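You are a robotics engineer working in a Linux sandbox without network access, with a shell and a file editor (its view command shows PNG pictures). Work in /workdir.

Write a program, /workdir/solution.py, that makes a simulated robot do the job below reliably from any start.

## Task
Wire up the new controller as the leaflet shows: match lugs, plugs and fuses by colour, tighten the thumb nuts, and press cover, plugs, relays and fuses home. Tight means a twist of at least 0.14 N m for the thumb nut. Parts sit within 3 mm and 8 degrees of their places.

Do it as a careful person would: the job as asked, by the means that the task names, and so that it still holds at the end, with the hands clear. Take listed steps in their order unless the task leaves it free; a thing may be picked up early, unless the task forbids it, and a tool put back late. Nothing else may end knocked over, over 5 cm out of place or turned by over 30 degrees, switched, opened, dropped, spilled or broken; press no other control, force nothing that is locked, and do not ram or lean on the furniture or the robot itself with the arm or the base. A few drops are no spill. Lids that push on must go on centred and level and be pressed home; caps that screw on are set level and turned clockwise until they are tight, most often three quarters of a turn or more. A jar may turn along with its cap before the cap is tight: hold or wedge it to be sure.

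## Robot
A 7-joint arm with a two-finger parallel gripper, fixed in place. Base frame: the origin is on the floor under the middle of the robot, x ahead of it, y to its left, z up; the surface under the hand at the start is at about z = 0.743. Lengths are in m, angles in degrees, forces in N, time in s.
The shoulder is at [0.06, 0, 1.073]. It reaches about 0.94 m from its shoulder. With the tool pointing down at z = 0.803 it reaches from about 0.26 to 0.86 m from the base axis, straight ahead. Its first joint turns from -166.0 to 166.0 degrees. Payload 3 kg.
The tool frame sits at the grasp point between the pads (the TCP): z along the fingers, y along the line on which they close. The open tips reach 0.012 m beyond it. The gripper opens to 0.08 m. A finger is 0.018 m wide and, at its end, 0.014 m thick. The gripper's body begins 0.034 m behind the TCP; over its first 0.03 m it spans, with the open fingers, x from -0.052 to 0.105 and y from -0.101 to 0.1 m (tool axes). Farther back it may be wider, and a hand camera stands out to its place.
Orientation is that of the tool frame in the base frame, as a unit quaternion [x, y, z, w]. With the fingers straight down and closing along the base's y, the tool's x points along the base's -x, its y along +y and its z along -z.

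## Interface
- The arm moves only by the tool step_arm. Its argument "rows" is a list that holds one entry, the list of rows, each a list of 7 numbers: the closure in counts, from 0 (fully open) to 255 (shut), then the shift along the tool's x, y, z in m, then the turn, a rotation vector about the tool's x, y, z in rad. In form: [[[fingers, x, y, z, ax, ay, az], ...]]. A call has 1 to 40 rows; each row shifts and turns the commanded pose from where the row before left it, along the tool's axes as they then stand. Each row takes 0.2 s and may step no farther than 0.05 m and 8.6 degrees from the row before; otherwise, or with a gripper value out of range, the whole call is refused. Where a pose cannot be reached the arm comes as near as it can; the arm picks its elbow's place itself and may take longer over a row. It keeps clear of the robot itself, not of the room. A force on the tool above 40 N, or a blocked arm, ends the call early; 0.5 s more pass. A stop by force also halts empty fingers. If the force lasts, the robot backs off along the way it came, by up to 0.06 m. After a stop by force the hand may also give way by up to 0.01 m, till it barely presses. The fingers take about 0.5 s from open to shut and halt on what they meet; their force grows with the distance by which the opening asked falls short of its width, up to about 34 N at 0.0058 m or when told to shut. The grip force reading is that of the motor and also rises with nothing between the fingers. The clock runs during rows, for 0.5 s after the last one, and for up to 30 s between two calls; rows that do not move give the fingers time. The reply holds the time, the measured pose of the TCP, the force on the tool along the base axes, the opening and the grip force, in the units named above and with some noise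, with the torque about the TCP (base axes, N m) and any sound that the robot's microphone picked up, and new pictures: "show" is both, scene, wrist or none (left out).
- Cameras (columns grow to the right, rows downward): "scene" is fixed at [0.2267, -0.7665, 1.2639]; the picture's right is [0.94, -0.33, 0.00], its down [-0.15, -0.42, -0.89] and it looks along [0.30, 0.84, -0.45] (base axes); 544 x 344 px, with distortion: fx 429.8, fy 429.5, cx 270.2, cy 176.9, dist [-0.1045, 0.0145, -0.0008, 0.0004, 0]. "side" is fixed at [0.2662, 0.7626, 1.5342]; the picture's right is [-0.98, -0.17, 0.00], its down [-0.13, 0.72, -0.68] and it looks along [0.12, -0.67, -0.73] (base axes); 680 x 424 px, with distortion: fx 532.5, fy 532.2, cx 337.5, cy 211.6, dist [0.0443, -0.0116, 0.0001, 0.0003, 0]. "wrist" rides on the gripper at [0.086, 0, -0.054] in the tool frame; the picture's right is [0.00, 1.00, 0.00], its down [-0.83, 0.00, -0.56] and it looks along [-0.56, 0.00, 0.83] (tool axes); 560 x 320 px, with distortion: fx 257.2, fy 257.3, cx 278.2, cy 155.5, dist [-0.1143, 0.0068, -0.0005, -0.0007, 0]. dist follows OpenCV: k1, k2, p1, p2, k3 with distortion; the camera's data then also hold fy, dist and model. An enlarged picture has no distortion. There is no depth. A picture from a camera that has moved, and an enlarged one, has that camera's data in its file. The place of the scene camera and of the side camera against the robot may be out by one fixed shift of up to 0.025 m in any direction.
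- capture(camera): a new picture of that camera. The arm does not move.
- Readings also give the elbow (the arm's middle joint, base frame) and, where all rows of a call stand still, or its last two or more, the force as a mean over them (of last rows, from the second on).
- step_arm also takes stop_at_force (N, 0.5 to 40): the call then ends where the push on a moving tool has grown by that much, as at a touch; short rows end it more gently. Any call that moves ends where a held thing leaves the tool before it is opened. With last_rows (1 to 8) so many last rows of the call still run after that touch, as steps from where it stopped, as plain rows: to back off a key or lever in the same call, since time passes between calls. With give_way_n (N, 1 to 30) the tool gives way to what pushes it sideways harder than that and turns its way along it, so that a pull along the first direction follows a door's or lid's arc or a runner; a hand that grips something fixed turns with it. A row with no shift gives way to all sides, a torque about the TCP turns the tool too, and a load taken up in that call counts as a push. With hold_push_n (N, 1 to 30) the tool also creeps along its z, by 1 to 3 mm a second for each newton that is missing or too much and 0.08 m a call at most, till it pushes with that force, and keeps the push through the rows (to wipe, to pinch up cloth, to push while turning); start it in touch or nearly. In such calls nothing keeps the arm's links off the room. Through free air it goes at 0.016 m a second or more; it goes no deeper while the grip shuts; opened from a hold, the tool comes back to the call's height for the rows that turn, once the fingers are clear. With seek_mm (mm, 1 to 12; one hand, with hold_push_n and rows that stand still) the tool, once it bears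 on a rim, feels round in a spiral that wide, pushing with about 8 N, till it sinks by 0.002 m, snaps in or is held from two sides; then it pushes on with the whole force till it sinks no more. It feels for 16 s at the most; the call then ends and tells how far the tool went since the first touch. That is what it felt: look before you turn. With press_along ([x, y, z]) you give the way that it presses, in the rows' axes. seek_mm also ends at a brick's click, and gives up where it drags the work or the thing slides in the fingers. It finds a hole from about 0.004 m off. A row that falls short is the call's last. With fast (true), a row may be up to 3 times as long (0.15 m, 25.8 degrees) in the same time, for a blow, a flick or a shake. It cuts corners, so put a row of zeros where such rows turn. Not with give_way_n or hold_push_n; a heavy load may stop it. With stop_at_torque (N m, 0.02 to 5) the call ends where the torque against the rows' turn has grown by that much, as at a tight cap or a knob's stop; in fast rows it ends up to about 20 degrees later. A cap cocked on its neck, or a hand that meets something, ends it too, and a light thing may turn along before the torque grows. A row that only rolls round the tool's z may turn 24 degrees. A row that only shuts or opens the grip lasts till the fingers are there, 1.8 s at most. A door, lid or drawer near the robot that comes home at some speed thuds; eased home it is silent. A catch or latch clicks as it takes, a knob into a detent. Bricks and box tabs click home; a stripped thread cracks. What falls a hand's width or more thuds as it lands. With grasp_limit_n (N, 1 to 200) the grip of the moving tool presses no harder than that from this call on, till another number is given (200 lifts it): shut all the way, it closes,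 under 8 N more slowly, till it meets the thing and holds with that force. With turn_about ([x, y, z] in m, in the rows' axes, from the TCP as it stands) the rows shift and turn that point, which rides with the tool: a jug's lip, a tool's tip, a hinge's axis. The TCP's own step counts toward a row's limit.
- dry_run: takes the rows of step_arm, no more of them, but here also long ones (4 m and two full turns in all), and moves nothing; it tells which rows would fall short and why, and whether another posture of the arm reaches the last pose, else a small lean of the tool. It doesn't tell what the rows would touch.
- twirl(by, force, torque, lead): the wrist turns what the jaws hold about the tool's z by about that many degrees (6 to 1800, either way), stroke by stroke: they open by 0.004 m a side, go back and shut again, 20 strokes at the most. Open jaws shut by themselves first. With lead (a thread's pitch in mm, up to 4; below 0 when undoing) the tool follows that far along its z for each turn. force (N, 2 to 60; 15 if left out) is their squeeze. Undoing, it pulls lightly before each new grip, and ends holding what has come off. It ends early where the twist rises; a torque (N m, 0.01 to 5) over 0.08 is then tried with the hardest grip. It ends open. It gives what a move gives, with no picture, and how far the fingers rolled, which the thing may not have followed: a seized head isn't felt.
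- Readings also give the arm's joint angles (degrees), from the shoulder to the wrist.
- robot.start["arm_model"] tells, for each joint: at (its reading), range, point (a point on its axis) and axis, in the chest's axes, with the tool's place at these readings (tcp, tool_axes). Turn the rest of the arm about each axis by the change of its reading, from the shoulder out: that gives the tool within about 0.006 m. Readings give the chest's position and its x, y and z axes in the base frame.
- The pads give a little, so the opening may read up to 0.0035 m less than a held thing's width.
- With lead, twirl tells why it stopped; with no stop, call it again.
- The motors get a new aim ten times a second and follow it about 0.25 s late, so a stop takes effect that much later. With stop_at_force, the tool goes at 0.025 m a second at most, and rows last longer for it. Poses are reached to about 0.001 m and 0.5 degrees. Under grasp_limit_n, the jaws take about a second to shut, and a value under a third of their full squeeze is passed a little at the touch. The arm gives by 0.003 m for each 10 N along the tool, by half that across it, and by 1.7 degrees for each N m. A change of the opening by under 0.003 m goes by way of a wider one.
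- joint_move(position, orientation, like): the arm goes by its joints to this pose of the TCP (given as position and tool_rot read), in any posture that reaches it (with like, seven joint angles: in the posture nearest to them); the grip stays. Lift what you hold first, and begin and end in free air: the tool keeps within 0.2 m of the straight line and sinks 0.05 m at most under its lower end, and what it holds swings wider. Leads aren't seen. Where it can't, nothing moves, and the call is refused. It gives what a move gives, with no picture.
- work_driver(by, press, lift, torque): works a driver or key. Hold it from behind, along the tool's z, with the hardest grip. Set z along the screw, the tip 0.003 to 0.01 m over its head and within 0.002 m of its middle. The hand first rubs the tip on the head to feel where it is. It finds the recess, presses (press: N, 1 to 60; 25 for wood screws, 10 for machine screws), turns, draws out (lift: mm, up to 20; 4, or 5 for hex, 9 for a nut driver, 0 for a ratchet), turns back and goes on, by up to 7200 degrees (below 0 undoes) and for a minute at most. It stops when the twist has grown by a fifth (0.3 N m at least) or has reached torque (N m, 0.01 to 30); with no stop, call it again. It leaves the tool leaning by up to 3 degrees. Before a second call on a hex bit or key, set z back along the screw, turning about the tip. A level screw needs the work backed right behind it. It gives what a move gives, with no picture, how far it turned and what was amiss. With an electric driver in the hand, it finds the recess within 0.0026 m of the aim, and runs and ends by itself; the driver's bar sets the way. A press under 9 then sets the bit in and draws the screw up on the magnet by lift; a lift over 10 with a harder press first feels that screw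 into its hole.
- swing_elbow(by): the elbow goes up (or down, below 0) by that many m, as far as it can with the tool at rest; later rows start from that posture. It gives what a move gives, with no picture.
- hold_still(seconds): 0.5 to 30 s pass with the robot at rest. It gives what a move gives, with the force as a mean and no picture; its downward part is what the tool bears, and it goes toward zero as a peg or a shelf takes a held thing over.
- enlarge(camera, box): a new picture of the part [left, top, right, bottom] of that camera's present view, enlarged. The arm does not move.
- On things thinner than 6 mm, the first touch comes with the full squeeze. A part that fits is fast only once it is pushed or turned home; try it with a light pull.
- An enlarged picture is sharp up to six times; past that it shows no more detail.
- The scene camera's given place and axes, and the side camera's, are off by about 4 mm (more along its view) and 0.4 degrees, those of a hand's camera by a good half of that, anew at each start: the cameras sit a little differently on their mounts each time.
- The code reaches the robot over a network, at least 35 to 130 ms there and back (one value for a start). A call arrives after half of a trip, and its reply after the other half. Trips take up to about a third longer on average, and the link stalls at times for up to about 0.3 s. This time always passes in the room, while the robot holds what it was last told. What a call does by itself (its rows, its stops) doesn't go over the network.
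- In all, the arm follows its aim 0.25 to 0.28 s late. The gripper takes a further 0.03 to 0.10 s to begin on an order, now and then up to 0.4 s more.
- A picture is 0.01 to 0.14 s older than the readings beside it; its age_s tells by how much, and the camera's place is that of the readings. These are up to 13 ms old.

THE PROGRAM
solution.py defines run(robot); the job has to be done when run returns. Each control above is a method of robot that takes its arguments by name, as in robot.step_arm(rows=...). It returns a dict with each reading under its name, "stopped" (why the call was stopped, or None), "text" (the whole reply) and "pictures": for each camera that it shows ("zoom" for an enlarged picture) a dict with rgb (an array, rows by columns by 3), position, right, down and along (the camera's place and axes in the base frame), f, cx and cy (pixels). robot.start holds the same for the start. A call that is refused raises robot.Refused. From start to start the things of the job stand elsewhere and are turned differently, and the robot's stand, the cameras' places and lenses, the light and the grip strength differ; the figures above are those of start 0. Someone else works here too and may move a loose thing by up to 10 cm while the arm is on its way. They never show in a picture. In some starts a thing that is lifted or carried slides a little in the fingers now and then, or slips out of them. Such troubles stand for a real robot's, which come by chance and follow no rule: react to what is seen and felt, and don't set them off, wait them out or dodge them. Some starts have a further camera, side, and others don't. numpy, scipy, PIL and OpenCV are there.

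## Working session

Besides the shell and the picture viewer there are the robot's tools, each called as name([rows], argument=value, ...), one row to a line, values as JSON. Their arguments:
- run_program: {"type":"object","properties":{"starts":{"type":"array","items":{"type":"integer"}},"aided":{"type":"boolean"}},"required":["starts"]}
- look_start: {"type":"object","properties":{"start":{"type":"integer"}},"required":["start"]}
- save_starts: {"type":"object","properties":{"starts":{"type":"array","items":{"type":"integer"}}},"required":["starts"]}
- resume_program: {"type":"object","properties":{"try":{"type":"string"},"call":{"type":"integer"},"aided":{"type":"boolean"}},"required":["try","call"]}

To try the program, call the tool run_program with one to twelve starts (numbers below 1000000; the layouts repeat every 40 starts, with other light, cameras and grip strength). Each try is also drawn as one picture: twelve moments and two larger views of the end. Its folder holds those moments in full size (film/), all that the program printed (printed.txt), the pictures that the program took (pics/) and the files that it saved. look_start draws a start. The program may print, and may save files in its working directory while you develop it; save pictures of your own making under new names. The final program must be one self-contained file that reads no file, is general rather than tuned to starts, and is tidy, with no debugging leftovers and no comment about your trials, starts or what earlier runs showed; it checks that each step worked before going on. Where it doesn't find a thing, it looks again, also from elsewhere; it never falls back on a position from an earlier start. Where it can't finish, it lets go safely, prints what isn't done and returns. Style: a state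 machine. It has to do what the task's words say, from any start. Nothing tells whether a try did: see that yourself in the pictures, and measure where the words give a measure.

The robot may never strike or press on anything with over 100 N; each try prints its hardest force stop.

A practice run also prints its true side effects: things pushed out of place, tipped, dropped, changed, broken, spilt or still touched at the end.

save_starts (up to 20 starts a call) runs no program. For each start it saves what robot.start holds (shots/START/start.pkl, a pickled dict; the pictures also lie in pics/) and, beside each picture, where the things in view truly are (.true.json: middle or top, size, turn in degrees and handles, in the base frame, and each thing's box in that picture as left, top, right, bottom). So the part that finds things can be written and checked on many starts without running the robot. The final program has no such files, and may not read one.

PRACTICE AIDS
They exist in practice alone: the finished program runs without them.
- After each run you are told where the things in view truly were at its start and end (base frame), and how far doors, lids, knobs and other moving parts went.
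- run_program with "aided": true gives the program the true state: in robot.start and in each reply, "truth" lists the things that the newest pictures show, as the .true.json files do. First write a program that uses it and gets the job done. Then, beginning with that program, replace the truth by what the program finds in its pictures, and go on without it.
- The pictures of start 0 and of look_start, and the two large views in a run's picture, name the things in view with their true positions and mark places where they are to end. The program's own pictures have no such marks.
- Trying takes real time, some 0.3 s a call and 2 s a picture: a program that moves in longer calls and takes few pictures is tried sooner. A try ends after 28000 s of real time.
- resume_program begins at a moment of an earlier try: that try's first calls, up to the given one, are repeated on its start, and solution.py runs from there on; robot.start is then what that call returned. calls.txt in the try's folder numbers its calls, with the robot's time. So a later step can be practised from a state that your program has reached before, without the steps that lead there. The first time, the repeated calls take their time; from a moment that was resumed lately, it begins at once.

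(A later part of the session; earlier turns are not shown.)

```bash
cd /workdir; sed -n 1,330p src/50_kinds.py
```

```text
# --------------------------------------------------------------------------- the parts and how each goes in

CLEARING = (120, 190)


def best_fit(fits):
    return max(fits, key=lambda found: found[1])


def upright(pose):
    """The pose of a part that looks the same from below, with its upper side up."""
    return pose if pose[2, 2] >= 0 else pose @ turn(X, 180)


class Part:
    """A loose part, what is known of it, and its seat."""

    faces = []
    tumbles = is_keyed = False
    symmetries = [np.eye(4)]
    lookalikes = [np.eye(4)]
    tumbled_lookalikes = []
    nests = []
    stances = []
    most_roll = 0.0
    most_slope = 0.2
    most_lean = 12.0
    slack = (3, 3, 0.7, 4, 4, 8)
    field = 100.0
    survey_lean = -3.0
    carrying_height = 75.0
    caution = {}
    way_in = (0, 0, 14)
    side_play = [0]
    check_yaws = (0, 70)

    LEAST_QUALITY, SURE_QUALITY = 0.5, 0.68

    def __init__(self, name, colour, seat, relies_on=()):
        self.name, self.colour, self.seat, self.relies_on = name, colour, seat, relies_on
        self.done = self.was_put_in = self.is_fast = self.is_kinked = False
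        self.last_seen = self.lost_at = self.coil = None
        self.failed_grips = []
        self.setbacks = self.misses = self.times_moved = self.times_in_the_way = 0

    def middle(self, pose):
        return apply(pose, (self.shape.corners.min(axis=0) + self.shape.corners.max(axis=0)) / 2)

    # ---- finding it

    def likely_spots(self):
        return ([] if self.last_seen is None else [self.last_seen[:2]]) + self.haunts

    def can_be_at(self, points):
        return True

    def identify(self, arm, terrain, rough, wide):
        """The part's pose from closer looks at a sighting, or None if it is something else, and the views taken."""
        if not self.tumbles:
            if not arm.is_at(wide.hand):
                arm.travel(wide.hand)
            view = arm.look(rough[:3, 3], 1.3 * self.field)
            pose, quality = self.lying_pose(view, rough)
            if quality < 0.25 or (quality > self.SURE_QUALITY and not self.setbacks) or not self.tumbled_lookalikes:
                return pose if quality > self.LEAST_QUALITY else None, [view]
            rough = pose if quality > self.LEAST_QUALITY else rough
        views, found = [], [(rough, 0.0)]
        for view in self.views_from_around(arm, terrain, apply(rough, self.blob.corners.mean(axis=0))):
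            views.append(view)
            if len(views) > 1:
                found.append(self.any_pose_in(views, found[-1][0] if found[-1][1] > self.LEAST_QUALITY else rough))
                if found[-1][1] < 0.38 or (found[-1][1] > 0.7 and not self.is_keyed):
                    break
        pose, quality = found[-1] if found[-1][1] > self.LEAST_QUALITY or best_fit(found)[1] < 0.62 else best_fit(found)
        return pose if quality > self.LEAST_QUALITY else None, views

    def lying_pose(self, view, rough):
        """The pose and its quality from one view, for a part that lies about level."""
        pose, quality = best_fit(fit(self.shape, rough @ twin, [view], self.slack, FAR_REACHES) for twin in self.lookalikes)
        return pose, quality * (colour_share(self, view, pose) > 0.2)

    def views_from_around(self, arm, terrain, point):
        for roll in (-60, 50, 160):
            with contextlib.suppress(Setback):
                hands = [arm.outlook(point, arm.bearing(point) + roll, lean, 155) for lean in (-5, 8, 20)]
                arm.travel(next((hand for hand in hands if terrain.in_sight(point, (hand @ CAMERA)[:3, 3])), hands[-1]))
                yield arm.look(point, 150)

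    def any_pose_in(self, views, rough):
        """The pose and its quality from views from several sides, however the part may lie."""
        centre = shift(self.blob.corners.mean(axis=0))
        poses = np.vstack([scattered([rough @ centre], 2500, spread) for spread in ((4, 4, 6, 120, 120, 120), (6, 6, 5, 10, 10, 60))])
        outlines = climb(self, views, poses @ inverse(centre), (2.5, 2.5, 2.5, 10, 10, 10), 4.0, 10)
        if outlines[0][1] < 0.3:
            return rough, 0.0
        poses = scattered([pose @ twin for pose, _ in [*outlines, (rough, 0)] for twin in self.tumbled_lookalikes],
                          600 // len(self.tumbled_lookalikes), (3, 3, 3, 10, 10, 14))
        found = climb(self, views, poses, (1.5, 1.5, 1.5, 5, 5, 5), 2.5, 20, by_edges=True)

        def merit(pose):
            return 1.5 * lettering_score(self.faces, pose, views) - self.is_sunk(pose)

        twins = sorted((found[0][0] @ twin for twin in self.tumbled_lookalikes), key=merit, reverse=True)[:12]
        best = max((fit(self.shape, twin, views, LOOSE_SLACK) for twin in twins), key=lambda f: f[1] + merit(f[0]))
        closer, _ = climb(self, views, scattered([best[0]], 6, (1, 1, 1, 2, 2, 2)), (1, 1, 1, 3, 3, 3), 1.2, 6, by_edges=True)[0]
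        pose, quality = best_fit([best, *(fit(self.shape, guess, views, LOOSE_SLACK) for guess in (best[0], closer))])
        return pose, 0.0 if self.is_sunk(pose) else min(quality, 0.25 + silhouette_scores(self, views, pose[None], 1.5)[0])

    def is_sunk(self, pose):
        """Whether the pose is impossible because it lies in the bench or in something fixed."""
        corners, middle = apply(pose, self.shape.corners), apply(pose, self.blob.corners.mean(axis=0, keepdims=True))
        floor = 0 if PLATE.depth(corners * (1, 1, 0) - Z).max() < 0 else TABLE
        return corners[:, 2].min() < floor - 3 or min(BOARD.depth(middle), TRAY.depth(middle)) < 0

    def lies_under(self, other, pose, wide, terrain):
        return False

    def way_from_under(self, others, pose, wide, terrain):
        return None

    # ---- moving it

    def pinch_cost(self, hands):
        return 0.0

    def stopovers(self, planner, pose, aside):
        """Goals on the free bench, the cheaper the more easily the part can go on to its seat from there.

        The part may be set down a little tilted, so that it tips into its stance.
        """
        goals = []
        for spot in planner.terrain.free_spots(CLEARING, 2, 38, 3):
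            for stance, yaw in itertools.product(self.stances, range(0, 360, 30)):
                place = shift(spot) @ turn(Z, yaw)
                onward = planner.to_seat(planner.grips(place @ self.shape.resting(stance)))
                cost = planner.DETOUR + (0.4 * onward[0].cost if onward else 15 - 8 * stance[2, 2]) + CHANCE.uniform(0, 0.5)
                goals += [Goal(cost + 0.3 * norm(tilt), place @ self.shape.resting(turn(tilt, 1) @ stance), None, False)
                          for tilt in (0 * X, 15 * X, -15 * X, 15 * Y, -15 * Y)]
        return goals

    def ease(self, arm, held):
        """Makes the part easier to handle later on, before it is set down at a stopover."""

    def refuge(self, terrain, pose):
        """Where to put the part back if, taken from this pose, it does not go in."""
        spots = terrain.free_spots(CLEARING, 1, 38, 3) if self.tumbles else []
        return shift(spots[0]) @ self.shape.resting(pose) if spots else pose

    def depth_below_top(self, grip):
        """How far below the part's highest point the fingertips get."""
        return max(0.0, apply(grip.hand @ grip.held, self.shape.corners)[:, 2].max() - grip.hand[2, 3] + 15)

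    def pose_in_hand(self, arm, held):
        """Where the part now sits between the fingers; it may have slid."""
        pads, expected = arm.pose @ shift(0, 0, 6), arm.pose @ held
        view = arm.look(self.middle(expected), self.field)

        def fitted(guess):
            return fit(self.shape, guess, [view], (1, 0.3, 1, 1.5, 3, 1), pivot=pads)

        def slid(way):
            return likeliest(self.shape, [pads @ shift(by * way) @ turn(Y, pitch) @ inverse(pads) @ expected
                                          for by in np.linspace(-14, 14, 49) for pitch in range(-56, 57, 2)], view)

        pose, quality = fitted(expected)
        across = unit(np.cross(Y, apply(inverse(pads), view.eye) - apply(inverse(pads), self.middle(expected))))
        other, other_quality = best_fit(fitted(fitted(slid(apply(turn(Y, angle), across)))[0]) for angle in (0, 36, 72, 108, 144))
        return inverse(arm.pose) @ (other if other_quality > max(quality + 0.1, 0.55) else pose)

    # ---- putting it in

    def entry(self, pose):
        """The pose just before the part goes in."""
        return shift(self.way_in) @ pose

    def still_to_go(self, pose):
        return float((pose - self.seat)[:3, 3] @ unit(self.way_in))

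    def is_engaged(self, pose):
        """Whether the part is some way into its seat."""
        aside = norm(np.cross((pose - self.seat)[:3, 3], unit(self.way_in)))
        return aside < 2.5 and self.still_to_go(pose) < norm(self.way_in) - 1

    def install(self, arm, held):
        """Presses the part into its seat until it holds against a light pull."""
        outward, arm.has_snapped = unit(self.way_in), False
        for force in (25, 28, 30):
            if force < 30 and self.is_engaged(arm.pose @ held):
                arm.press(-outward, force)
            else:
                arm.settle(self.entry(self.seat) @ inverse(held))
                arm.seek(-outward, force)
            self.is_fast = (arm.has_snapped or self.still_to_go(arm.pose @ held) < 3) and arm.is_held_back(outward)
            if self.is_fast:
                return arm.let_go(6)
        raise Setback("it does not go in")

    def look_at_seat(self, arm, yaw=0):
        """The part's pose if it is seen at its seat, else None, and the view."""
        point = self.middle(self.seat)
        arm.travel(arm.outlook(point, yaw, -10, 150))
        view = arm.look(point, self.field)
        poses = [shift(short * unit(self.way_in) + aside * Y) @ self.seat
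                 for aside in self.side_play for short in np.arange(-2, 12, 0.5)]
        pose, quality = fit(self.shape, likeliest(self.shape, poses, view), [view],
                            (*(0.3 + np.abs(unit(self.way_in))), 1, 1, 1), (1.0, 0.7, 0.5, 0.45))
        return pose if quality > 0.45 else None, view

    def is_home(self, pose):
        return self.is_fast and self.is_engaged(pose) and self.still_to_go(pose) < 2.2 and gap(pose, self.seat)[1] < 5


class Wired(Part):
    """A part on one of the controller's wires."""

    reach = 190.0
    caution = {"stop_at_force": 10}

    def likely_spots(self):
        return ([] if self.last_seen is None else [(0.6 * self.last_seen + 0.4 * OUTLET)[:2]]) + self.haunts

    def can_be_at(self, points):
        return (points[..., 0] > -12) & (points[..., 0] < 335) & (np.linalg.norm(points - OUTLET, axis=-1) < 320)

    def identify(self, arm, terrain, rough, wide):
        pose, views = super().identify(arm, terrain, rough, wide)
        if pose is None or not self.can_be_at(pose[:3, 3]):
            return None, views
        self.coil = wrap(180 - heading(pose[:3, 0]))
        return upright(pose), views

    def stopovers(self, planner, pose, aside):
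        """Goals a little way towards the seat or, for a part that is in the way, at its place in the fan of wires."""
        here = pose[:3, 3]
        onward = (100, self.seat[1, 3], here[2]) - here
        near = OUTLET + apply(turn(Z, self.fan_angle), self.reach * X) if aside else here + unit(onward) * min(norm(onward), 70)
        wanted = self.coil + aside * wrap(self.fan_angle - 180)
        turns = {np.clip(wanted, -most, most) for most in (0, 45, 90, 150, 220)}
        goals = [Goal(planner.DETOUR + 0.03 * norm(spot - near) + 0.02 * abs(wanted - turned),
                      shift(spot) @ turn(Z, heading(pose[:3, 0]) + turned) @ stance, turned, False)
                 for spot, stance, turned in itertools.product(planner.terrain.free_spots(near, 6, 26, 6), self.stances, turns)]
        return [goal for goal in goals if self.wire_needed(goal.pose) < max(self.reach - 5, self.wire_needed(pose))]

    def wire_needed(self, pose):
        return norm(apply(pose, -25 * X) - OUTLET)


class Lug(Wired):
    shape, blob, thickness = LUG, Shape([box(26, 10, 10)], spacing=3), 11.0
    rests = [shift(0, 0, 5.5)]
    lookalikes = [np.eye(4), turn(Z, 180)]
    tumbled_lookalikes = [turn(Z, yaw) @ turn(X, roll) for yaw in (0, 180) for roll in range(0, 180, 30)]
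    haunts = [(150, 150), (260, 130)]
    holds = [Hold((24, 11.2, 8), -Y, (-10, 0, 10), [(-8.8, 0, 5.2)]),
             Hold((24, 11.2, 8), Y, (-10, 0, 10), [(-8.8, 0, 5.2)], cost=1.5),
             *both_ways((24, 11.2, 8), Y, range(-40, 41, 20), [(x, 0, 4) for x in (-12, 0, 12)], final=False),
             *both_ways((25.8, 11.2, 8), Y, (-15, 0, 15), [(-15, 0, 4), (-17.5, 0, 4)], final=False),
             *both_ways(((-35, -19), 9, 4.6), Y, (-15, 0, 15), [(-27, 0, 4)], cost=6, final=False, width=4.6),
             *both_ways((24, 8, 10.8), Z, (0, 180), [(0, 0, 0)], cost=3, final=False),
             *both_ways(((21, 33), 15.2, 3.5), Y, [0], [(27, 0, 4.5)], cost=2, final=False)]
    most_slope = 0.7
    field = 125.0
    carrying_height = 46.0
    way_in = (-0.5, 0, 12)

    def __init__(self, colour):
        self.stud = shift(0, STUDS[colour], RING_SEAT + 0.9)
        self.fan_angle, self.reach = 95 - 0.4 * STUDS[colour], 170.0 if colour == "black" else 210.0
        self.wire = np.empty((0, 3))
        super().__init__(f"{colour} lug", colour, self.on_stud())

    @property
    def stances(self):
        """A lug on its side is let go half rolled over: backwards or, if its twisted wire resists that, onwards."""
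        return self.rests + [shift(0, 0, 38) @ turn(X, side * (130 if self.times_moved % 2 else 50)) for side in (-1, 1)]

    def on_stud(self, yaw=0.0, rise=0.0, roll=0.0):
        return lifted(self.stud, rise) @ turn(Z, 180 + yaw) @ turn(X, roll) @ shift(-RING)

    def identify(self, arm, terrain, rough, wide):
        pose, views = super().identify(arm, terrain, rough, wide)
        if pose is not None:
            self.wire, coil = follow_wire(wide, self.colour, pose)
            passing = apply(inverse(pose), self.wire[5:])
            is_looped = (LUG.depth(passing) < 3).any()
            # A wire that lies across the sleeve would wind round the fingers if its loop were undone.
            is_across = ((np.abs(passing[:, 0] + 8) < 12) & (np.abs(passing[:, 1]) < 2.2)).any()
            self.coil = 90 + wrap(coil - 90) if is_across or abs(coil - 90) > (330 if is_looped else 230) else coil
            self.is_kinked = is_looped or (self.coil < 45 and self.lost_at is None)
        return pose, views

    def lying_pose(self, view, rough):
        """Where the sleeve does not stand out from the wires around it, the lug is told by its ring."""
        found = super().lying_pose(view, rough)
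        if found[1] > self.SURE_QUALITY:
            return found
        places = np.array([shift(rough[:3, 3] + step) for step in grid(range(-45, 46), range(-45, 46), [0])])
        scores = edge_scores(EYELET, [view], places, 1.5).reshape(91, 91)
        rings = places[np.argsort(-(scores * (scores == cv2.dilate(scores, disc(9)))).ravel())[:12]]
        poses = np.array([ring @ turn(Z, yaw) @ shift(-RING) for ring in rings for yaw in range(0, 360, 4)])
        pose, quality = fit(LUG, climb(self, [view], poses, (1, 1, 0.3, 7, 7, 3), 1.5, 10, by_edges=True)[0][0], [view], self.slack)
        is_likely = quality > 0.55 and colour_share(self, view, pose) > 0.5 and self.can_be_at(pose[:3, 3])
        return best_fit([found, (pose, quality * is_likely)])

    def comes_before(self, other):
        """Whether the other part is a lug farther along the row of studs; the wires of those lie on top."""
        return isinstance(other, Lug) and other.stud[1, 3] > self.stud[1, 3]

    def open_stretch(self, pose):
        """Points along the lug and its wire, between the terminal block and the bundle at the controller."""
        line = np.vstack([apply(pose, np.linspace(RING, -13 * X, 10)), self.wire])
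        line = np.linspace(line[:-1], line[1:], 4, endpoint=False).reshape(-1, 3)
        return line[(np.linalg.norm(line - OUTLET, axis=1) > 80) & (line[:, 0] > 50)]

    def lies_under(self, other, pose, wide, terrain):
        """Whether another lug, or its wire, lies across this one."""
        line = self.open_stretch(pose)
        if not self.comes_before(other) or not len(line):
            return False
        covered = wide.sample(wide.project([line]), colour_map(wide, other.colour))[0] > 0.6
        for sleeve, score in sightings(other, wide, terrain)[:1]:
            covered |= (score > 0.6) & (np.abs(apply(inverse(sleeve), line)[:, :2]) < (16, 3)).all(axis=1)
        return covered.sum() >= 3

    def way_from_under(self, others, pose, wide, terrain):
        """The level direction in which the wire slips out from under another lug's ring, if one may rest on it."""
        line = self.open_stretch(pose)
        for sleeve, score in (found for other in filter(self.comes_before, others) for found in sightings(other, wide, terrain)[:1]):
            if score > 0.45 and (np.abs(apply(inverse(sleeve), line)[:, :2]) < (40, 7)).all(axis=1).any():
                return unit(min((line - sleeve[:3, 3]) * (1, 1, 0), key=norm))
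```

```bash
cd /workdir; sed -n 331,600p src/50_kinds.py; cat src/42_terrain.py
```

```text
        return None

    def pinch_cost(self, hands):
        """High for the hand's poses at which a loop of the wire would get between the fingers or under them."""
        local = np.abs((self.wire[4:] - hands[:, None, :3, 3]) @ hands[:, :3, :3])
        return np.max(ramp(local[..., 0], 14, 11) * np.interp(local[..., 1], (10, 15, 22, 26), (12, 4, 4, 0)), axis=1, initial=0)

    def stopovers(self, planner, pose, aside):
        """A lug that has slipped off its stud is only drawn back a little, out from between the barriers."""
        in_lane = [Goal(planner.DETOUR - 4, shift(12, 0, 1) @ self.seat, None, False)] * bool(gap(pose, self.seat)[0] < 20)
        return in_lane + super().stopovers(planner, pose, aside)

    def ease(self, arm, held):
        """Pulls a kinked wire just taut, which straightens it."""
        begin, pose = arm.aim, arm.pose @ held
        outward = unit((pose[:3, 3] - OUTLET) * (1, 1, 0))
        if self.is_kinked and angle_between(pose[:3, 0], outward) < 45:
            arm.touch(shift(60 * outward + 25 * Z) @ begin, 4, step=4)
            arm.move(begin, step=10)

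    def is_engaged(self, pose):
        return False

    def install(self, arm, held):
        """Lowers the ring over the stud."""
        self.coil, self.wire, self.is_kinked = 0.0, np.empty((0, 3)), False
        arm.settle(self.entry(self.seat) @ inverse(held))
        for _ in range(2):
            arm.seek(-Z, 5)
            if apply(arm.pose @ held, RING)[2] < RING_SEAT + 5:
                return arm.let_go(8)
        raise Setback("the ring does not go over the stud")

    def view_of_stud(self, arm, yaw):
        point = apply(self.stud, (20, 0, 4))
        arm.travel(arm.outlook(point, yaw, 12, 160), height=70)
        return arm.look(point, 145)

    def look_at_seat(self, arm, yaw=0):
        view = self.view_of_stud(arm, yaw)
        return self.pose_near_stud(view), view

    def pose_near_stud(self, view):
        """The lug's pose if the view shows it loosely on its stud or beside that."""
        guesses = [likeliest(LUG, [self.on_stud(*way) for way in grid(range(-50, 51), range(0, 11, 2), [roll])], view)
                   for roll in range(-45, 46, 15)]
        found = best_fit(fit(LUG, guess, [view], (1, 1, 1.5, 8, 8, 3), pivot=self.stud) for guess in guesses)
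        if found[1] < 0.6:
            shifts = np.array([shift(step) for step in grid(range(-20, 31), range(-22, 23), [0])])
            guesses = [likeliest(LUG, shifts @ self.on_stud(yaw, 2), view) for yaw in range(-40, 41, 5)]
            found = best_fit([found, *(fit(LUG, guess, [view], (2, 2, 1, 8, 8, 4)) for guess in guesses)])
        return found[0] if found[1] > 0.55 else None

    def is_home(self, pose):
        ring = apply(pose, RING)
        return norm((ring - self.stud[:3, 3])[:2]) < 2.8 and ring[2] < STUD_TOP + 1

    def turned(self, arm):
        """By how much the lug is turned under its nut, or None if it is not seen there."""
        screens = [(NUT, lifted(self.stud, 1))]
        for yaw in (0, 70):
            view = self.view_of_stud(arm, yaw)
            guess = likeliest(SHANK, [self.on_stud(angle) for angle in range(-45, 46)], view, screens)
            pose, quality = fit(SHANK, guess, [view], (0.7, 0.7, 0.3, 1, 1, 2), (1.4, 1.0, 0.7, 0.5, 0.45), self.stud, screens)
            if quality > 0.45 and self.is_home(pose):
                return heading(-pose[:3, 0])
        return None

    def straighten(self, arm, turned):
        """Dips an edge of the shut fingertips beside the sleeve and rakes the sleeve into line."""
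        side, y = np.sign(turned), self.stud[1, 3]
        edge = np.array([8.8 * side, 0, 12.2])
        hand = hand_pose((41.5, y + 40 * np.sin(np.radians(turned)) + 10 * side, 19), 90, -25 * side) @ shift(-edge)
        arm.travel(lifted(hand, 14), height=75, opening=1)
        arm.touch(hand, 6)
        for _ in range(4):
            beyond = side * (apply(arm.pose, edge)[1] - y) - 7.1
            if beyond < 0.6 or arm.touch(shift(0, -side * (beyond + 0.3), 0) @ arm.aim, 25):
                break
        arm.move(shift(0, 2 * side, 0) @ arm.pose, shift(0, 2 * side, 30) @ arm.pose, step=10)


class Plug(Wired):
    shape, thickness = PLUG, 20.0
    blob = Shape([Solid(np.vstack([box(22, 20, 12).corners, box((9, 21), 15, 8).corners]))], spacing=4)
    rests = stances = [shift(0, 0, 6.4)]
    lookalikes = tumbled_lookalikes = [np.eye(4), shift(10, 0, 0) @ turn(Z, 180)]
    haunts = [(160, -200)]
    holds = [Hold((20, 20, 11), -Y, (-15, 0, 15), [(-1, 0, 4.5)]),
             Hold((20, 20, 11), Y, (-15, 0, 15), [(-1, 0, 4.5)], cost=1.5),
             *both_ways((20, 20, 11), Y, range(-40, 41, 20), [(x, 0, 4) for x in (-10, 0, 10)], final=False)]
    most_lean = 17.0
    way_in = (13, 0, 0)

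    def __init__(self, colour):
        super().__init__(f"{colour} plug", colour, shift(68.7, PLUG_SOCKETS[colour], 15.4) @ turn(Z, 180))
        self.fan_angle = -183 - 0.5 * PLUG_SOCKETS[colour]
        self.survey_lean = 26.0 if colour == "white" else 10.0


class Nut(Part):
    shape, blob, thickness = NUT, Shape([Solid(np.vstack([circle(10.5, z, 12) for z in (6, 19.7)]))], spacing=5), 21.0
    rests = [np.eye(4), shift(0, 0, 10.3) @ turn(Y, 90)]
    stances = [turn(Y, angle) for angle in (0, 90, -90)]
    symmetries = [turn(Z, angle) for angle in range(0, 360, 15)]
    tumbled_lookalikes = [np.eye(4), shift(0, 0, 25.7) @ turn(X, 180)]
    haunts = [(-30, 200), (-30, -50)]
    holds = [Hold((14, 20.6, (6, 19.7)), Y, [0], [(0, 0, 21.2)]),
             Hold((14, 20.6, (6, 19.7)), Y, range(0, 360, 10), [(0, 0, 13)], final=False),
             Hold((12, 12, (0, 20)), Z, [-90], [(0, 0, 10)], cost=1, final=False)]
    slack = (3, 3, 1, 0.5, 0.5, 0.01)
    field = 80.0
    way_in = (0, 0, 10)

    SNUG, TIGHT = 0.1, 0.14
    CLEAR, LIGHT_HOLD = 27.5, 18.5

    def __init__(self, lug, relies_on):
        super().__init__(f"thumb nut on the {lug.colour} stud", "black", lifted(lug.stud, 0.9), relies_on)
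        self.lug = lug

    def hand(self, yaw):
        """Where the hand turns the nut, with the fingertips above the towers."""
        return hand_pose((*self.seat[:2, 3], 45.2 if abs(self.seat[1, 3]) > 80 else 43.8), yaw)

    def install(self, arm, held):
        """Screws the nut down, and straightens the lug under it."""
        if not self.is_engaged(arm.pose @ held):
            self.start_thread(arm, held)
        self.run_down(arm)
        for _ in range(4):
            self.tighten(arm)
            turned = self.lug.turned(arm)
            if turned is None:
                raise Setback("the lug is not seen lying flat under it")
            if abs(turned) < 4.5:
                self.is_fast = True
                return
            self.lug.straighten(arm, turned)
            arm.travel(lifted(self.hand(0), 12), height=58, opening=self.CLEAR)
        raise Setback("the lug under it stays askew")

    def start_thread(self, arm, held):
        """Sets the nut on the stud and turns it until it holds against a light pull."""
        def spun(hand, by):
            return [self.seat @ turn(Z, angle) @ inverse(self.seat) @ hand for angle in np.linspace(0, by, 2 + int(abs(by) / 8))[1:]]

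        hand = self.entry(self.seat) @ inverse(held)
        farthest = min(arm.bearing(self.seat[:3, 3]) + 175, arm.attitude(arm.pose)[1] + arm.spare_roll - 15)
        hand = spun(hand, farthest - arm.attitude(hand)[1])[-1]
        for attempt in range(3):
            arm.travel(lifted(hand, 4), height=0)
            arm.settle(hand)
            arm.touch(lifted(hand, -7), 6)
            if attempt or (arm.pose @ held)[2, 3] > STUD_TOP - 0.5:
                arm.seek(-Z, 5)
            arm.follow(*spun(arm.aim, -270), hold_push_n=4)
            if arm.touch(lifted(arm.pose, 5), 9, step=1):
                return arm.move(lifted(arm.aim, -1))
        raise Setback("its thread does not catch")

    def run_down(self, arm):
        """Spins the nut in long, light strokes until it is snug."""
        ahead = arm.bearing(self.seat[:3, 3])
        arm.stay(opening=self.CLEAR)
        arm.settle(self.hand(arm.attitude(arm.pose)[1]))
        for _ in range(12):
            if arm.roll_to(ahead + 185):
                arm.settle(self.hand(arm.attitude(arm.pose)[1]))
            arm.stay(opening=self.LIGHT_HOLD)
            if arm.width < self.LIGHT_HOLD + 0.6:
                raise Setback("the fingers do not find it on the stud")
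            snug = arm.roll_to(ahead - 100, stop_at_torque=self.SNUG)
            arm.stay(opening=self.CLEAR)
            if snug:
                return

    def tighten(self, arm):
        """Turns slowly with the hardest grip until the twist is passed twice running, by as much as the grip allows."""
        for excess in (0.08, 0.06, 0.04, 0.03, 0.02, 0.02):
            arm.roll_to(arm.bearing(self.seat[:3, 3]) + 60)
            arm.settle(self.hand(arm.attitude(arm.pose)[1]))
            arm.stay(opening=self.LIGHT_HOLD)
            arm.stay(opening=0)
            tight = all("torque" in str(arm.follow(arm.aim @ turn(Z, by), sweep=3, stop_at_torque=self.TIGHT + excess))
                        for by in (115, 40))
            arm.stay(opening=self.CLEAR)
            if tight:
                return arm.move(lifted(arm.aim, 20), step=10)
        raise Setback("it does not get tight")


class Cover(Part):
    shape, blob, thickness = COVER, Shape([box(242, 44, (-3, 0))], spacing=8), 44.0
    rests = [shift(0, 0, 24)]
    symmetries = [np.eye(4), turn(Z, 180)]
    haunts = [(210, 360)]
    holds = [Hold(((x - 15, x + 15), 44, (-17, 0)), Y, (-20, -10, 0, 10, 20), [(x, 0, -3)], cost=abs(x) / 10) for x in (-25, 0, 25)]
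    most_lean = 22.0
    slack = (4, 4, 1, 1, 1, 3)
    field = 330.0
    carrying_height = 95.0
    way_in = (0, 0, 12)
    side_play = np.linspace(-15, 15, 61)
    check_yaws = (0, 12)

    def __init__(self):
        super().__init__("cover", "yellow", shift(0, 0, 45.6) @ turn(Z, 90))


class Relay(Part):
    shape, faces, blob, thickness = RELAY, RELAY_FACES, Shape([box(29, 29, 28.5)], spacing=6), 29.0
    tumbles = is_keyed = True
    rests = [shift(0, 0, z) for z in (14.5, 25, 30)]
    nests = [shift(nest) @ shift(0, 0, 14.5) for nest in RELAY_NESTS]
    stances = [np.eye(4)] + [turn(axis, angle) for axis in (X, Y) for angle in (-90, 90)]
    tumbled_lookalikes = [turn(v, 1) for v in Rotation.create_group("O").as_rotvec(degrees=True)]
    haunts = [(0, 290)]
    holds = [hold for axis in (X, Y) for hold in both_ways((30.4, 28.2, 28), axis, range(0, 360, 5), [(0, 0, 2)])]
    most_roll, most_lean = 8.0, 53.0
    carrying_height = 100.0

    def __init__(self, number):
        super().__init__(f"relay {number + 1}", "black", shift(RELAY_SOCKETS[number]) @ shift(0, 0, 14.8))


class Fuse(Part):
    shape, faces, blob, thickness = FUSE, FUSE_FACES, Shape([box(29, 8, 22)], spacing=4), 13.0
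    tumbles = True
    rests = [shift(0, 0, 27), shift(0, 0, 4.5) @ turn(X, 90), shift(0, 0, 14) @ turn(X, 45), shift(0, 0, 14) @ turn(Y, 90)]
    nests = [shift(nest) @ shift(0, 0, 12) for nest in FUSE_NESTS]
    stances = [turn(X, 90), turn(Y, 90), turn(X, 180)]
    symmetries = [np.eye(4), turn(Z, 180)]
    tumbled_lookalikes = [np.eye(4), turn(X, 180)]
    haunts = [(0, 190)]
    holds = [*both_ways((29, 8, 22), X, range(0, 360, 5), [(0, 0, 1), (0, 0, 6)]),
             *both_ways((29, 8.4, 22), Y, range(0, 360, 10), [(0, 0, 5)]),
             *both_ways((24, 2.5, (-23, 11)), Z, range(0, 360, 15), [(0, 0, -6)], cost=2, final=False)]
    most_roll, most_lean = 8.0, 53.0
    carrying_height = 100.0

    def __init__(self, colour):
        super().__init__(f"{colour} fuse", colour, shift(FUSE_HOLDERS[colour]) @ shift(0, 0, 11.5) @ turn(Z, 90))
# --------------------------------------------------------------------------- what stands on the bench

def disc(diameter):
    return cv2.getStructuringElement(cv2.MORPH_ELLIPSE, (diameter, diameter))


class Terrain:
    """Heights over the bench on a millimetre grid: the bare ground, what is fixed, and loose things as last seen."""

    CORNER = np.array([-260, -520])
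    SIZE = np.array([780, 1200])

    def __init__(self):
        self.ground = np.full(self.SIZE[::-1], TABLE, np.float32)
        self.stamp(self.ground, PLATE)
        self.loose = self.ground.copy()
        self.seen = np.zeros(self.ground.shape, bool)
        self.x, self.y = np.meshgrid(*[c + np.arange(n, dtype=np.float32) for c, n in zip(self.CORNER, self.SIZE)])
        self.fixed = self.built_on = self.open = None
        self.furnish([], None)

    def cells(self, points):
        return np.clip(np.rint(np.asarray(points)[..., :2] - self.CORNER), 0, self.SIZE - 1).astype(np.int32)

    def read(self, layer, points):
        cells = self.cells(points)
        return layer[cells[..., 1], cells[..., 0]]

    def stamp(self, layer, shape, pose=np.eye(4)):
        for solid in shape.solids:
            corners = apply(pose, solid.corners)
            inside = cv2.fillConvexPoly(np.zeros(layer.shape, np.uint8), cv2.convexHull(self.cells(corners)), 1) > 0
            layer[inside] = np.maximum(layer[inside], corners[:, 2].max())

    def furnish(self, installed, lost_at):
        """Notes what is fixed. Loose parts are expected on top of that only around a point where one was lost."""
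        self.fixed, taken = self.ground.copy(), self.ground.copy()
        for part in installed:
            self.stamp(taken, part.shape, part.seat)
        self.stamp(self.fixed, BOARD)
        self.stamp(self.fixed, LEAFLET)
        self.fixed = np.maximum(self.fixed, taken)
        self.built_on = self.fixed > self.ground
        self.stamp(self.fixed, TRAY)
        self.open = ~self.built_on & (self.x > BENCH_FRONT - 8) & (self.x < BENCH_BACK)
        if lost_at is not None:
            self.open |= (np.hypot(self.x - lost_at[0], self.y - lost_at[1]) < 70) & (taken == self.ground)

    def is_open(self, points):
        """Whether a loose part can lie there."""
        return self.read(self.open, points)

    def floor(self, point):
        return self.read(self.fixed if self.read(self.built_on, point) else self.ground, point)

    def in_sight(self, point, eye):
        """Whether nothing fixed stands between the eye and the near side of a thing at the point."""
        line = np.linspace(point + 12 * unit((eye - point) * (1, 1, 0)), eye, 80)
        return (self.read(self.fixed, line) < np.maximum(line[:, 2], 15)).all()

    def heights_in(self, view, shape, pose):
        """The heights of the loose things in one view, told by their width; infinite where it shows nothing."""
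        def pixels(above):
            return view.project(np.dstack([self.x, self.y, self.fixed + above]))

        others = np.ones(view.rgb.shape[:2], np.uint8)
        for solid in shape.solids if shape else []:
            cv2.fillConvexPoly(others, view.outline(apply(pose, solid.corners)), 0)
        for solid in BOARD.solids:
            if view.shows(solid.corners, -200).all():
                cv2.fillConvexPoly(others, view.outline(solid.corners), 0)
        others = cv2.erode(others, disc(2 * int(1 + 1.5 * view.f / view.eye[2]) + 1))
        black = body_map(view, "black", lettered=True) * others
        coloured = np.max([colour_map(view, colour) for colour in HUES], axis=0) * others
        bench, seam = self.x > BENCH_FRONT, np.abs(self.y - BENCH_SEAM) < 9
        height = np.zeros(self.ground.shape, np.float32)
        for tall, black_width, coloured_width in ((4.6, 3, 3), (11, 8, 7), (21, 15, 27), (30, 25, 60)):
            low, high = pixels(0.3 * tall), pixels(0.85 * tall)
            for image, width, where in ((black, black_width, bench & (~seam | (tall > 20))), (coloured, coloured_width, True)):
                mask = (np.minimum(view.sample(low, image), view.sample(high, image)) > 0.58) & where
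                height[cv2.morphologyEx(mask.astype(np.uint8), cv2.MORPH_OPEN, disc(width)) > 0] = tall
        height[(height > 10) & (self.fixed > 10)] = 29
        height[self.built_on] = 0
        flat = pixels(0)
        shown = ((flat >= 0) & (flat < np.minimum(view.size, view.centre + (9 * view.f, 0.22 * view.f)))).all(axis=2)
        return np.where(shown, height, np.inf)

    def survey(self, views, shape=None, pose=None):
        """Notes the loose things that the views show, all but the given one."""
        height = np.min([self.heights_in(view, shape, pose) for view in views], axis=0)
        shown = np.isfinite(height)
        self.loose[shown] = np.where(height > 0, self.fixed + height, self.ground)[shown]
        self.seen |= shown

    def relief(self, margin):
        """All heights, each spread sideways by the margin."""
        return cv2.dilate(np.maximum(self.fixed, self.loose), disc(2 * margin + 1))

    def intrusion(self, relief, hands, openings):
        """How far each of the hand's poses would have to rise to be clear of the relief."""
        points = HAND_POINTS @ hands[:, :3, :3].transpose(0, 2, 1) + hands[:, None, :3, 3]
        points += HAND_SIDES[:, None] * (np.reshape(openings, (-1, 1)) / 2 * hands[:, :3, 1])[:, None]
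        return (self.read(relief, points) - points[..., 2]).max(axis=1)

    def room(self, passable):
        """For each place, the distance to the bench's edge or to the nearest thing higher than `passable`."""
        free = (self.relief(0) < self.ground + passable) & (self.x > BENCH_FRONT)
        return cv2.distanceTransform(free.astype(np.uint8), cv2.DIST_L2, 5)

    def free_spots(self, near, count, least_room, passable):
        """Places on level ground close to a point, with nothing higher than `passable` around them."""
        brush = disc(2 * least_room - 15)
        usable = (cv2.dilate(self.ground, brush) == cv2.erode(self.ground, brush)) & (cv2.erode(self.seen.astype(np.uint8), brush) > 0)
        usable &= (self.x > BENCH_FRONT + 45) & (self.x < 300) & (self.y > -290) & (self.y < BENCH_SEAM - 40)
        room = self.room(passable)
        merit = 1000 + np.minimum(room, 2 * least_room) - 0.4 * np.hypot(self.x - near[0], self.y - near[1])
        merit = np.where(usable & (room > least_room), merit, 0).astype(np.float32)
        spots = []
        while len(spots) < count and merit.max() > 0:
            row, column = np.unravel_index(merit.argmax(), merit.shape)
            spots.append(np.array([self.x[row, column], self.y[row, column], self.ground[row, column]], float))
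            cv2.circle(merit, (int(column), int(row)), 50, 0.0, -1)
        return spots
```

```bash
cd /workdir/dev; cat sum.sh tr.sh tt.sh; cat tracer.py; for s in 178 161; do ./sum.sh 36 $s | cut -c1-170 | head -40; done
```

```text
#!/bin/bash
# sum.sh run : setbacks of each start
for d in $(ls -dv /workdir/runs/$(printf %03d $((10#$1)))_start${2:-*}); do echo "--- $(basename $d)"; awk '/^  #/{n=$1} !/^  #|^   fit|^== |^TUMB|^ /{m=substr($0,1,84); if(m==p){printf " %s",n} else {printf "\n%s %s",m,n}; p=m}END{print ""}' $d/trace.txt | sed 's/thumb nut on the/nut/g; s/ stud:/:/; /^$/d'; done
#!/bin/bash
# tr.sh run : shortened trace
d=$(ls -d /workdir/runs/$(printf %03d $((10#$1)))_start${2:-*} | head -1)
sed 's/(the readings are from after the stop)//; s/; the commanded pose.*//; s/mean force: [^|]*|\?//; s/the force on the tool changed by as much as was asked/force/; s/it sank and bears again, or is held from two sides/sank/; s/the tool went since the first touch/went/; s/stopped in row/stop/; s/  */ /g; s/\[ /[/g' $d/trace.txt
#!/bin/bash
# tt.sh run start from to [grep -v pattern]
./tr.sh $1 $2 | awk -v a=$3 -v b=$4 '/^ #/{n=substr($1,2)+0} n>=a && n<=b' | grep -Ev "${5:-^$}" | cut -c1-${W:-170}
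import pickle,time,sys as _sys
np.set_printoptions(suppress=True,precision=2,linewidth=170)
LOG=open('log.pkl','wb'); NCALL=[0]; T0=time.time(); NV=[0]
_OUT=_sys.stdout; _sys.stdout=open('trace.txt','w',buffering=1)
TIME_LIMIT=2400; SKIP_AFTER=10
class Counted:
    def __init__(s,r): s._r=r; s.start=r.start; s.Refused=r.Refused
    def __getattr__(s,n):
        f=getattr(s._r,n)
        def g(**kw):
            NCALL[0]+=1; s.kw={k:v for k,v in kw.items() if k!='rows'}; s.name=n
            return f(**kw)
        return g
_init=Arm.__init__
def _i(self,robot):
    r=Counted(robot)
    if RESUME: r.start={**RESUME['start'],**{k:v for k,v in robot.start.items() if k not in ('pictures','arm_model')}}; NCALL[0]=RESUME['n']; r.start['pictures']['wrist']['rgb']=np.zeros(RESUME['shape'],np.uint8)
    _init(self,r)
    st={k:v for k,v in r.start.items() if k!='pictures'}; st['pictures']={'wrist':{k:v for k,v in r.start['pictures']['wrist'].items() if k!='rgb'}}
    pickle.dump(dict(kind='start',n=0,start=st,shape=r.start['pictures']['wrist']['rgb'].shape),LOG)
RESUME=None
Arm.__init__=_i
def _where():
    f=_sys._getframe(2); o=[]
    while f and len(o)<2:
        if f.f_code.co_name not in ('follow','move','stay','run','<module>','_run_code','_run_module_as_main','_l','g','<genexpr>'): o.append(f.f_code.co_name)
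        f=f.f_back
    return '<'.join(o)
_take=Arm.take_reply
STD=('clock','position','tool_rot','wrist_force','torque','width','finger_force','joint angles','elbow','chest ','joints allow','stops so far')
def _t(self,reply,aim=None):
    r=_take(self,reply,aim); lean,yaw=self.attitude(self.pose)
    ex=[l for l in reply['text'].split('\n') if not l.startswith(STD)]
    print(f"  #{NCALL[0]} t{reply['clock']:.0f} {_where()} p{np.round(self.pose[:3,3],1)} y{yaw:.0f} l{norm(lean):.0f} d{np.round((self.pose-self.aim)[:3,3],1)} F{np.round(self.force,1)} w{self.width:.1f}/{reply['finger_force']:.0f}",' | '.join(ex))
    pickle.dump(dict(kind='move',n=NCALL[0],reply={k:v for k,v in reply.items() if k!='pictures'},pose=self.pose,aim=self.aim,kw=self.robot.kw,opening=self.opening,mount=dict(self.mount.__dict__)),LOG); LOG.flush()
    return r
Arm.take_reply=_t
_look=Arm.look
def _l(self,point,field,exact=True):
    v=_look(self,point,field,exact)
    print(f'  #{NCALL[0]} view {NV[0]} {_where()} at {np.round(point)}'); v.number=NV[0]; NV[0]+=1
    pickle.dump(dict(kind='view',n=NCALL[0],number=v.number,where=_where(),point=np.array(point),pose=self.pose,width=self.width,given=v.given,f=v.f,centre=v.centre,mount=dict(self.mount.__dict__),png=cv2.imencode('.jpg',v.rgb[:,:,::-1].astype(np.uint8),[cv2.IMWRITE_JPEG_QUALITY,98,cv2.IMWRITE_JPEG_SAMPLING_FACTOR,cv2.IMWRITE_JPEG_SAMPLING_FACTOR_444])[1].tobytes()),LOG); LOG.flush()
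    return v
Arm.look=_l
_fit=fit
def fit(shape,guess,views,*a,**k):
    p,q=_fit(shape,guess,views,*a,**k); who=_sys._getframe(1).f_code.co_name
    if who=='<genexpr>': who=_sys._getframe(2).f_code.co_name
    if shape is not BOARD and who not in ('best_fit','any_pose_in','pose_near_stud','fitted'): print(f'   fit {who} q{q:.2f} at{np.round(p[:3,3],1)} moved{np.round(np.r_[(p-guess)[:3,3],untwist(p@inverse(guess))[3:]],1)}')
    return p,q
def _pq(who,p,q): print(f'   fit {who} q{q:.2f} at{np.round(p[:3,3],1)} x{np.round(p[:3,0],2)} z{np.round(p[:3,2],2)}')
_bf=best_fit
def best_fit(fits):
    p,q=_bf(fits); _pq(_sys._getframe(1).f_code.co_name,p,q); return p,q
_ap=Part.any_pose_in
def _a(self,views,rough):
    p,q=_ap(self,views,rough); _pq('any_pose_in',p,q); return p,q
Part.any_pose_in=_a
_br=Planner.best_route
def _b(self,pose,aside):
    r=_br(self,pose,aside); arm=self.arm
    if not r: print('   route none'); return r
    g=r.grip; h=r.goal.pose@inverse(g.held); f=lambda h:f"y{arm.attitude(h)[1]:.0f} l{lean_of(h)*(1 if h[2,0]>=0 else -1):.0f} m{arm.margin(h):.0f}"
    print(f"   route cost {r.cost:.1f} w{g.width:.0f}/{g.opening:.0f} {f(g.hand)} -> {'seat' if r.goal.is_seat else np.round(r.goal.pose[:3,3])} {f(h)} coil {self.part.coil and round(self.part.coil)}")
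    return r
Planner.best_route=_b
PARTKEYS=('done','was_put_in','last_seen','lost_at','coil','failed_grips','setbacks','times_moved','times_in_the_way','is_fast','misses','is_kinked')
def _wrapstate(n):
    f=getattr(Job,n)
    def g(self):
        if n not in ('next_part','carry','review'): print(f'== {n} {self.part.name if self.part else ""} (after call {NCALL[0]}, cpu {time.process_time():.0f})')
        pickle.dump(dict(kind='state',n=NCALL[0],state=n,done=[p.name for p in self.parts if p.done],parts={p.name:{k:v for k,v in p.__dict__.items() if k in PARTKEYS} for p in self.parts},
            part=self.part and self.part.name,held=self.held,partpose=self.pose,goal=self.goal and tuple(self.goal),grip=self.grip and tuple(self.grip),offsets=self.arm.camera_offsets[-12:],
            aside=self.aside,coil=self.part and self.part.coil,wide=self.wide and self.wide.number,views=[v.number for v in self.views]),LOG)
        if self.arm.reply['clock']>TIME_LIMIT and n=='next_part': print('OUT OF TIME'); return self.finish
        if n=='next_part':
            for p in [p for p in self.parts if not p.done and (p.setbacks>SKIP_AFTER or getattr(p,'unseen',0)>1)]:
                print('SKIPPED',p.name); gone=[p]+[q for q in self.parts if getattr(q,'lug',None) is p]
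                self.parts=[q for q in self.parts if q not in gone]; self.pressed_in=[q for q in self.pressed_in if q not in gone]
                for q in self.parts: q.relies_on=[r for r in q.relies_on if r not in gone]
        try: return f(self)
        except Setback as e:
            if 'nowhere' in str(e): self.part.unseen=getattr(self.part,'unseen',0)+1
            raise
    g.__name__=n; setattr(Job,n,g)
for n in ('next_part','review','search','plan','approach','pick_up','carry','put_in','set_down','check','recover','final_check','finish','drag','put_back','mend','undo'):
    if hasattr(Job,n): _wrapstate(n)
_ji0=Job.__init__
def _j0(self,robot):
    _ji0(self,robot)
    if RESUME:
        self.arm.mount.__dict__.update(RESUME['mount']); self.arm.camera_offsets=RESUME['offsets']; self.arm.opening=RESUME['opening']
        self.arm.base_aim=inverse(self.arm.mount.to_work)@RESUME['aim']
        for p in self.parts: p.__dict__.update(RESUME['parts'].get(p.name,{}))
        self.find_board=self.next_part
        if RESUME['state'] in ('carry','put_in','check','set_down','search'):
            self.turn_to([p for p in self.parts if p.name==RESUME['part']][0],RESUME['aside']); self.held=RESUME['held']; self.pose=RESUME['partpose']; self.find_board=getattr(self,RESUME['state'])
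            if RESUME['grip']: self.grip=Grip(*RESUME['grip']); self.goal=Goal(*RESUME['goal'])
Job.__init__=_j0
_run=run
def run(robot):
    try: _run(robot)
    except Exception:
        import traceback; traceback.print_exc(file=_sys.stdout); raise
--- 036_start178
nut black: the arm fell short of its goal #195
nut black: it is not home yet #203
nut black: the fingers meet something beside it #217
nut black: it is not home yet #228
nut black: the arm fell short of its goal #255
nut black: it is not home yet #263
nut black: the arm fell short of its goal #290
nut black: it is not home yet #298
nut black: the arm fell short of its goal #324
nut black: it is not home yet #332
nut black: the arm fell short of its goal #357
SKIPPED nut black stud #361
nut red: the fingers meet something beside it #682
nut red: the arm fell short of its goal #697
relay 1: stopped in row 7: the held thing left the tool; the commanded pose is now t #908
The controller is wired up. #1071
--- 036_start161
nut blue: the arm fell short of its goal #240
The controller is wired up. #871
```

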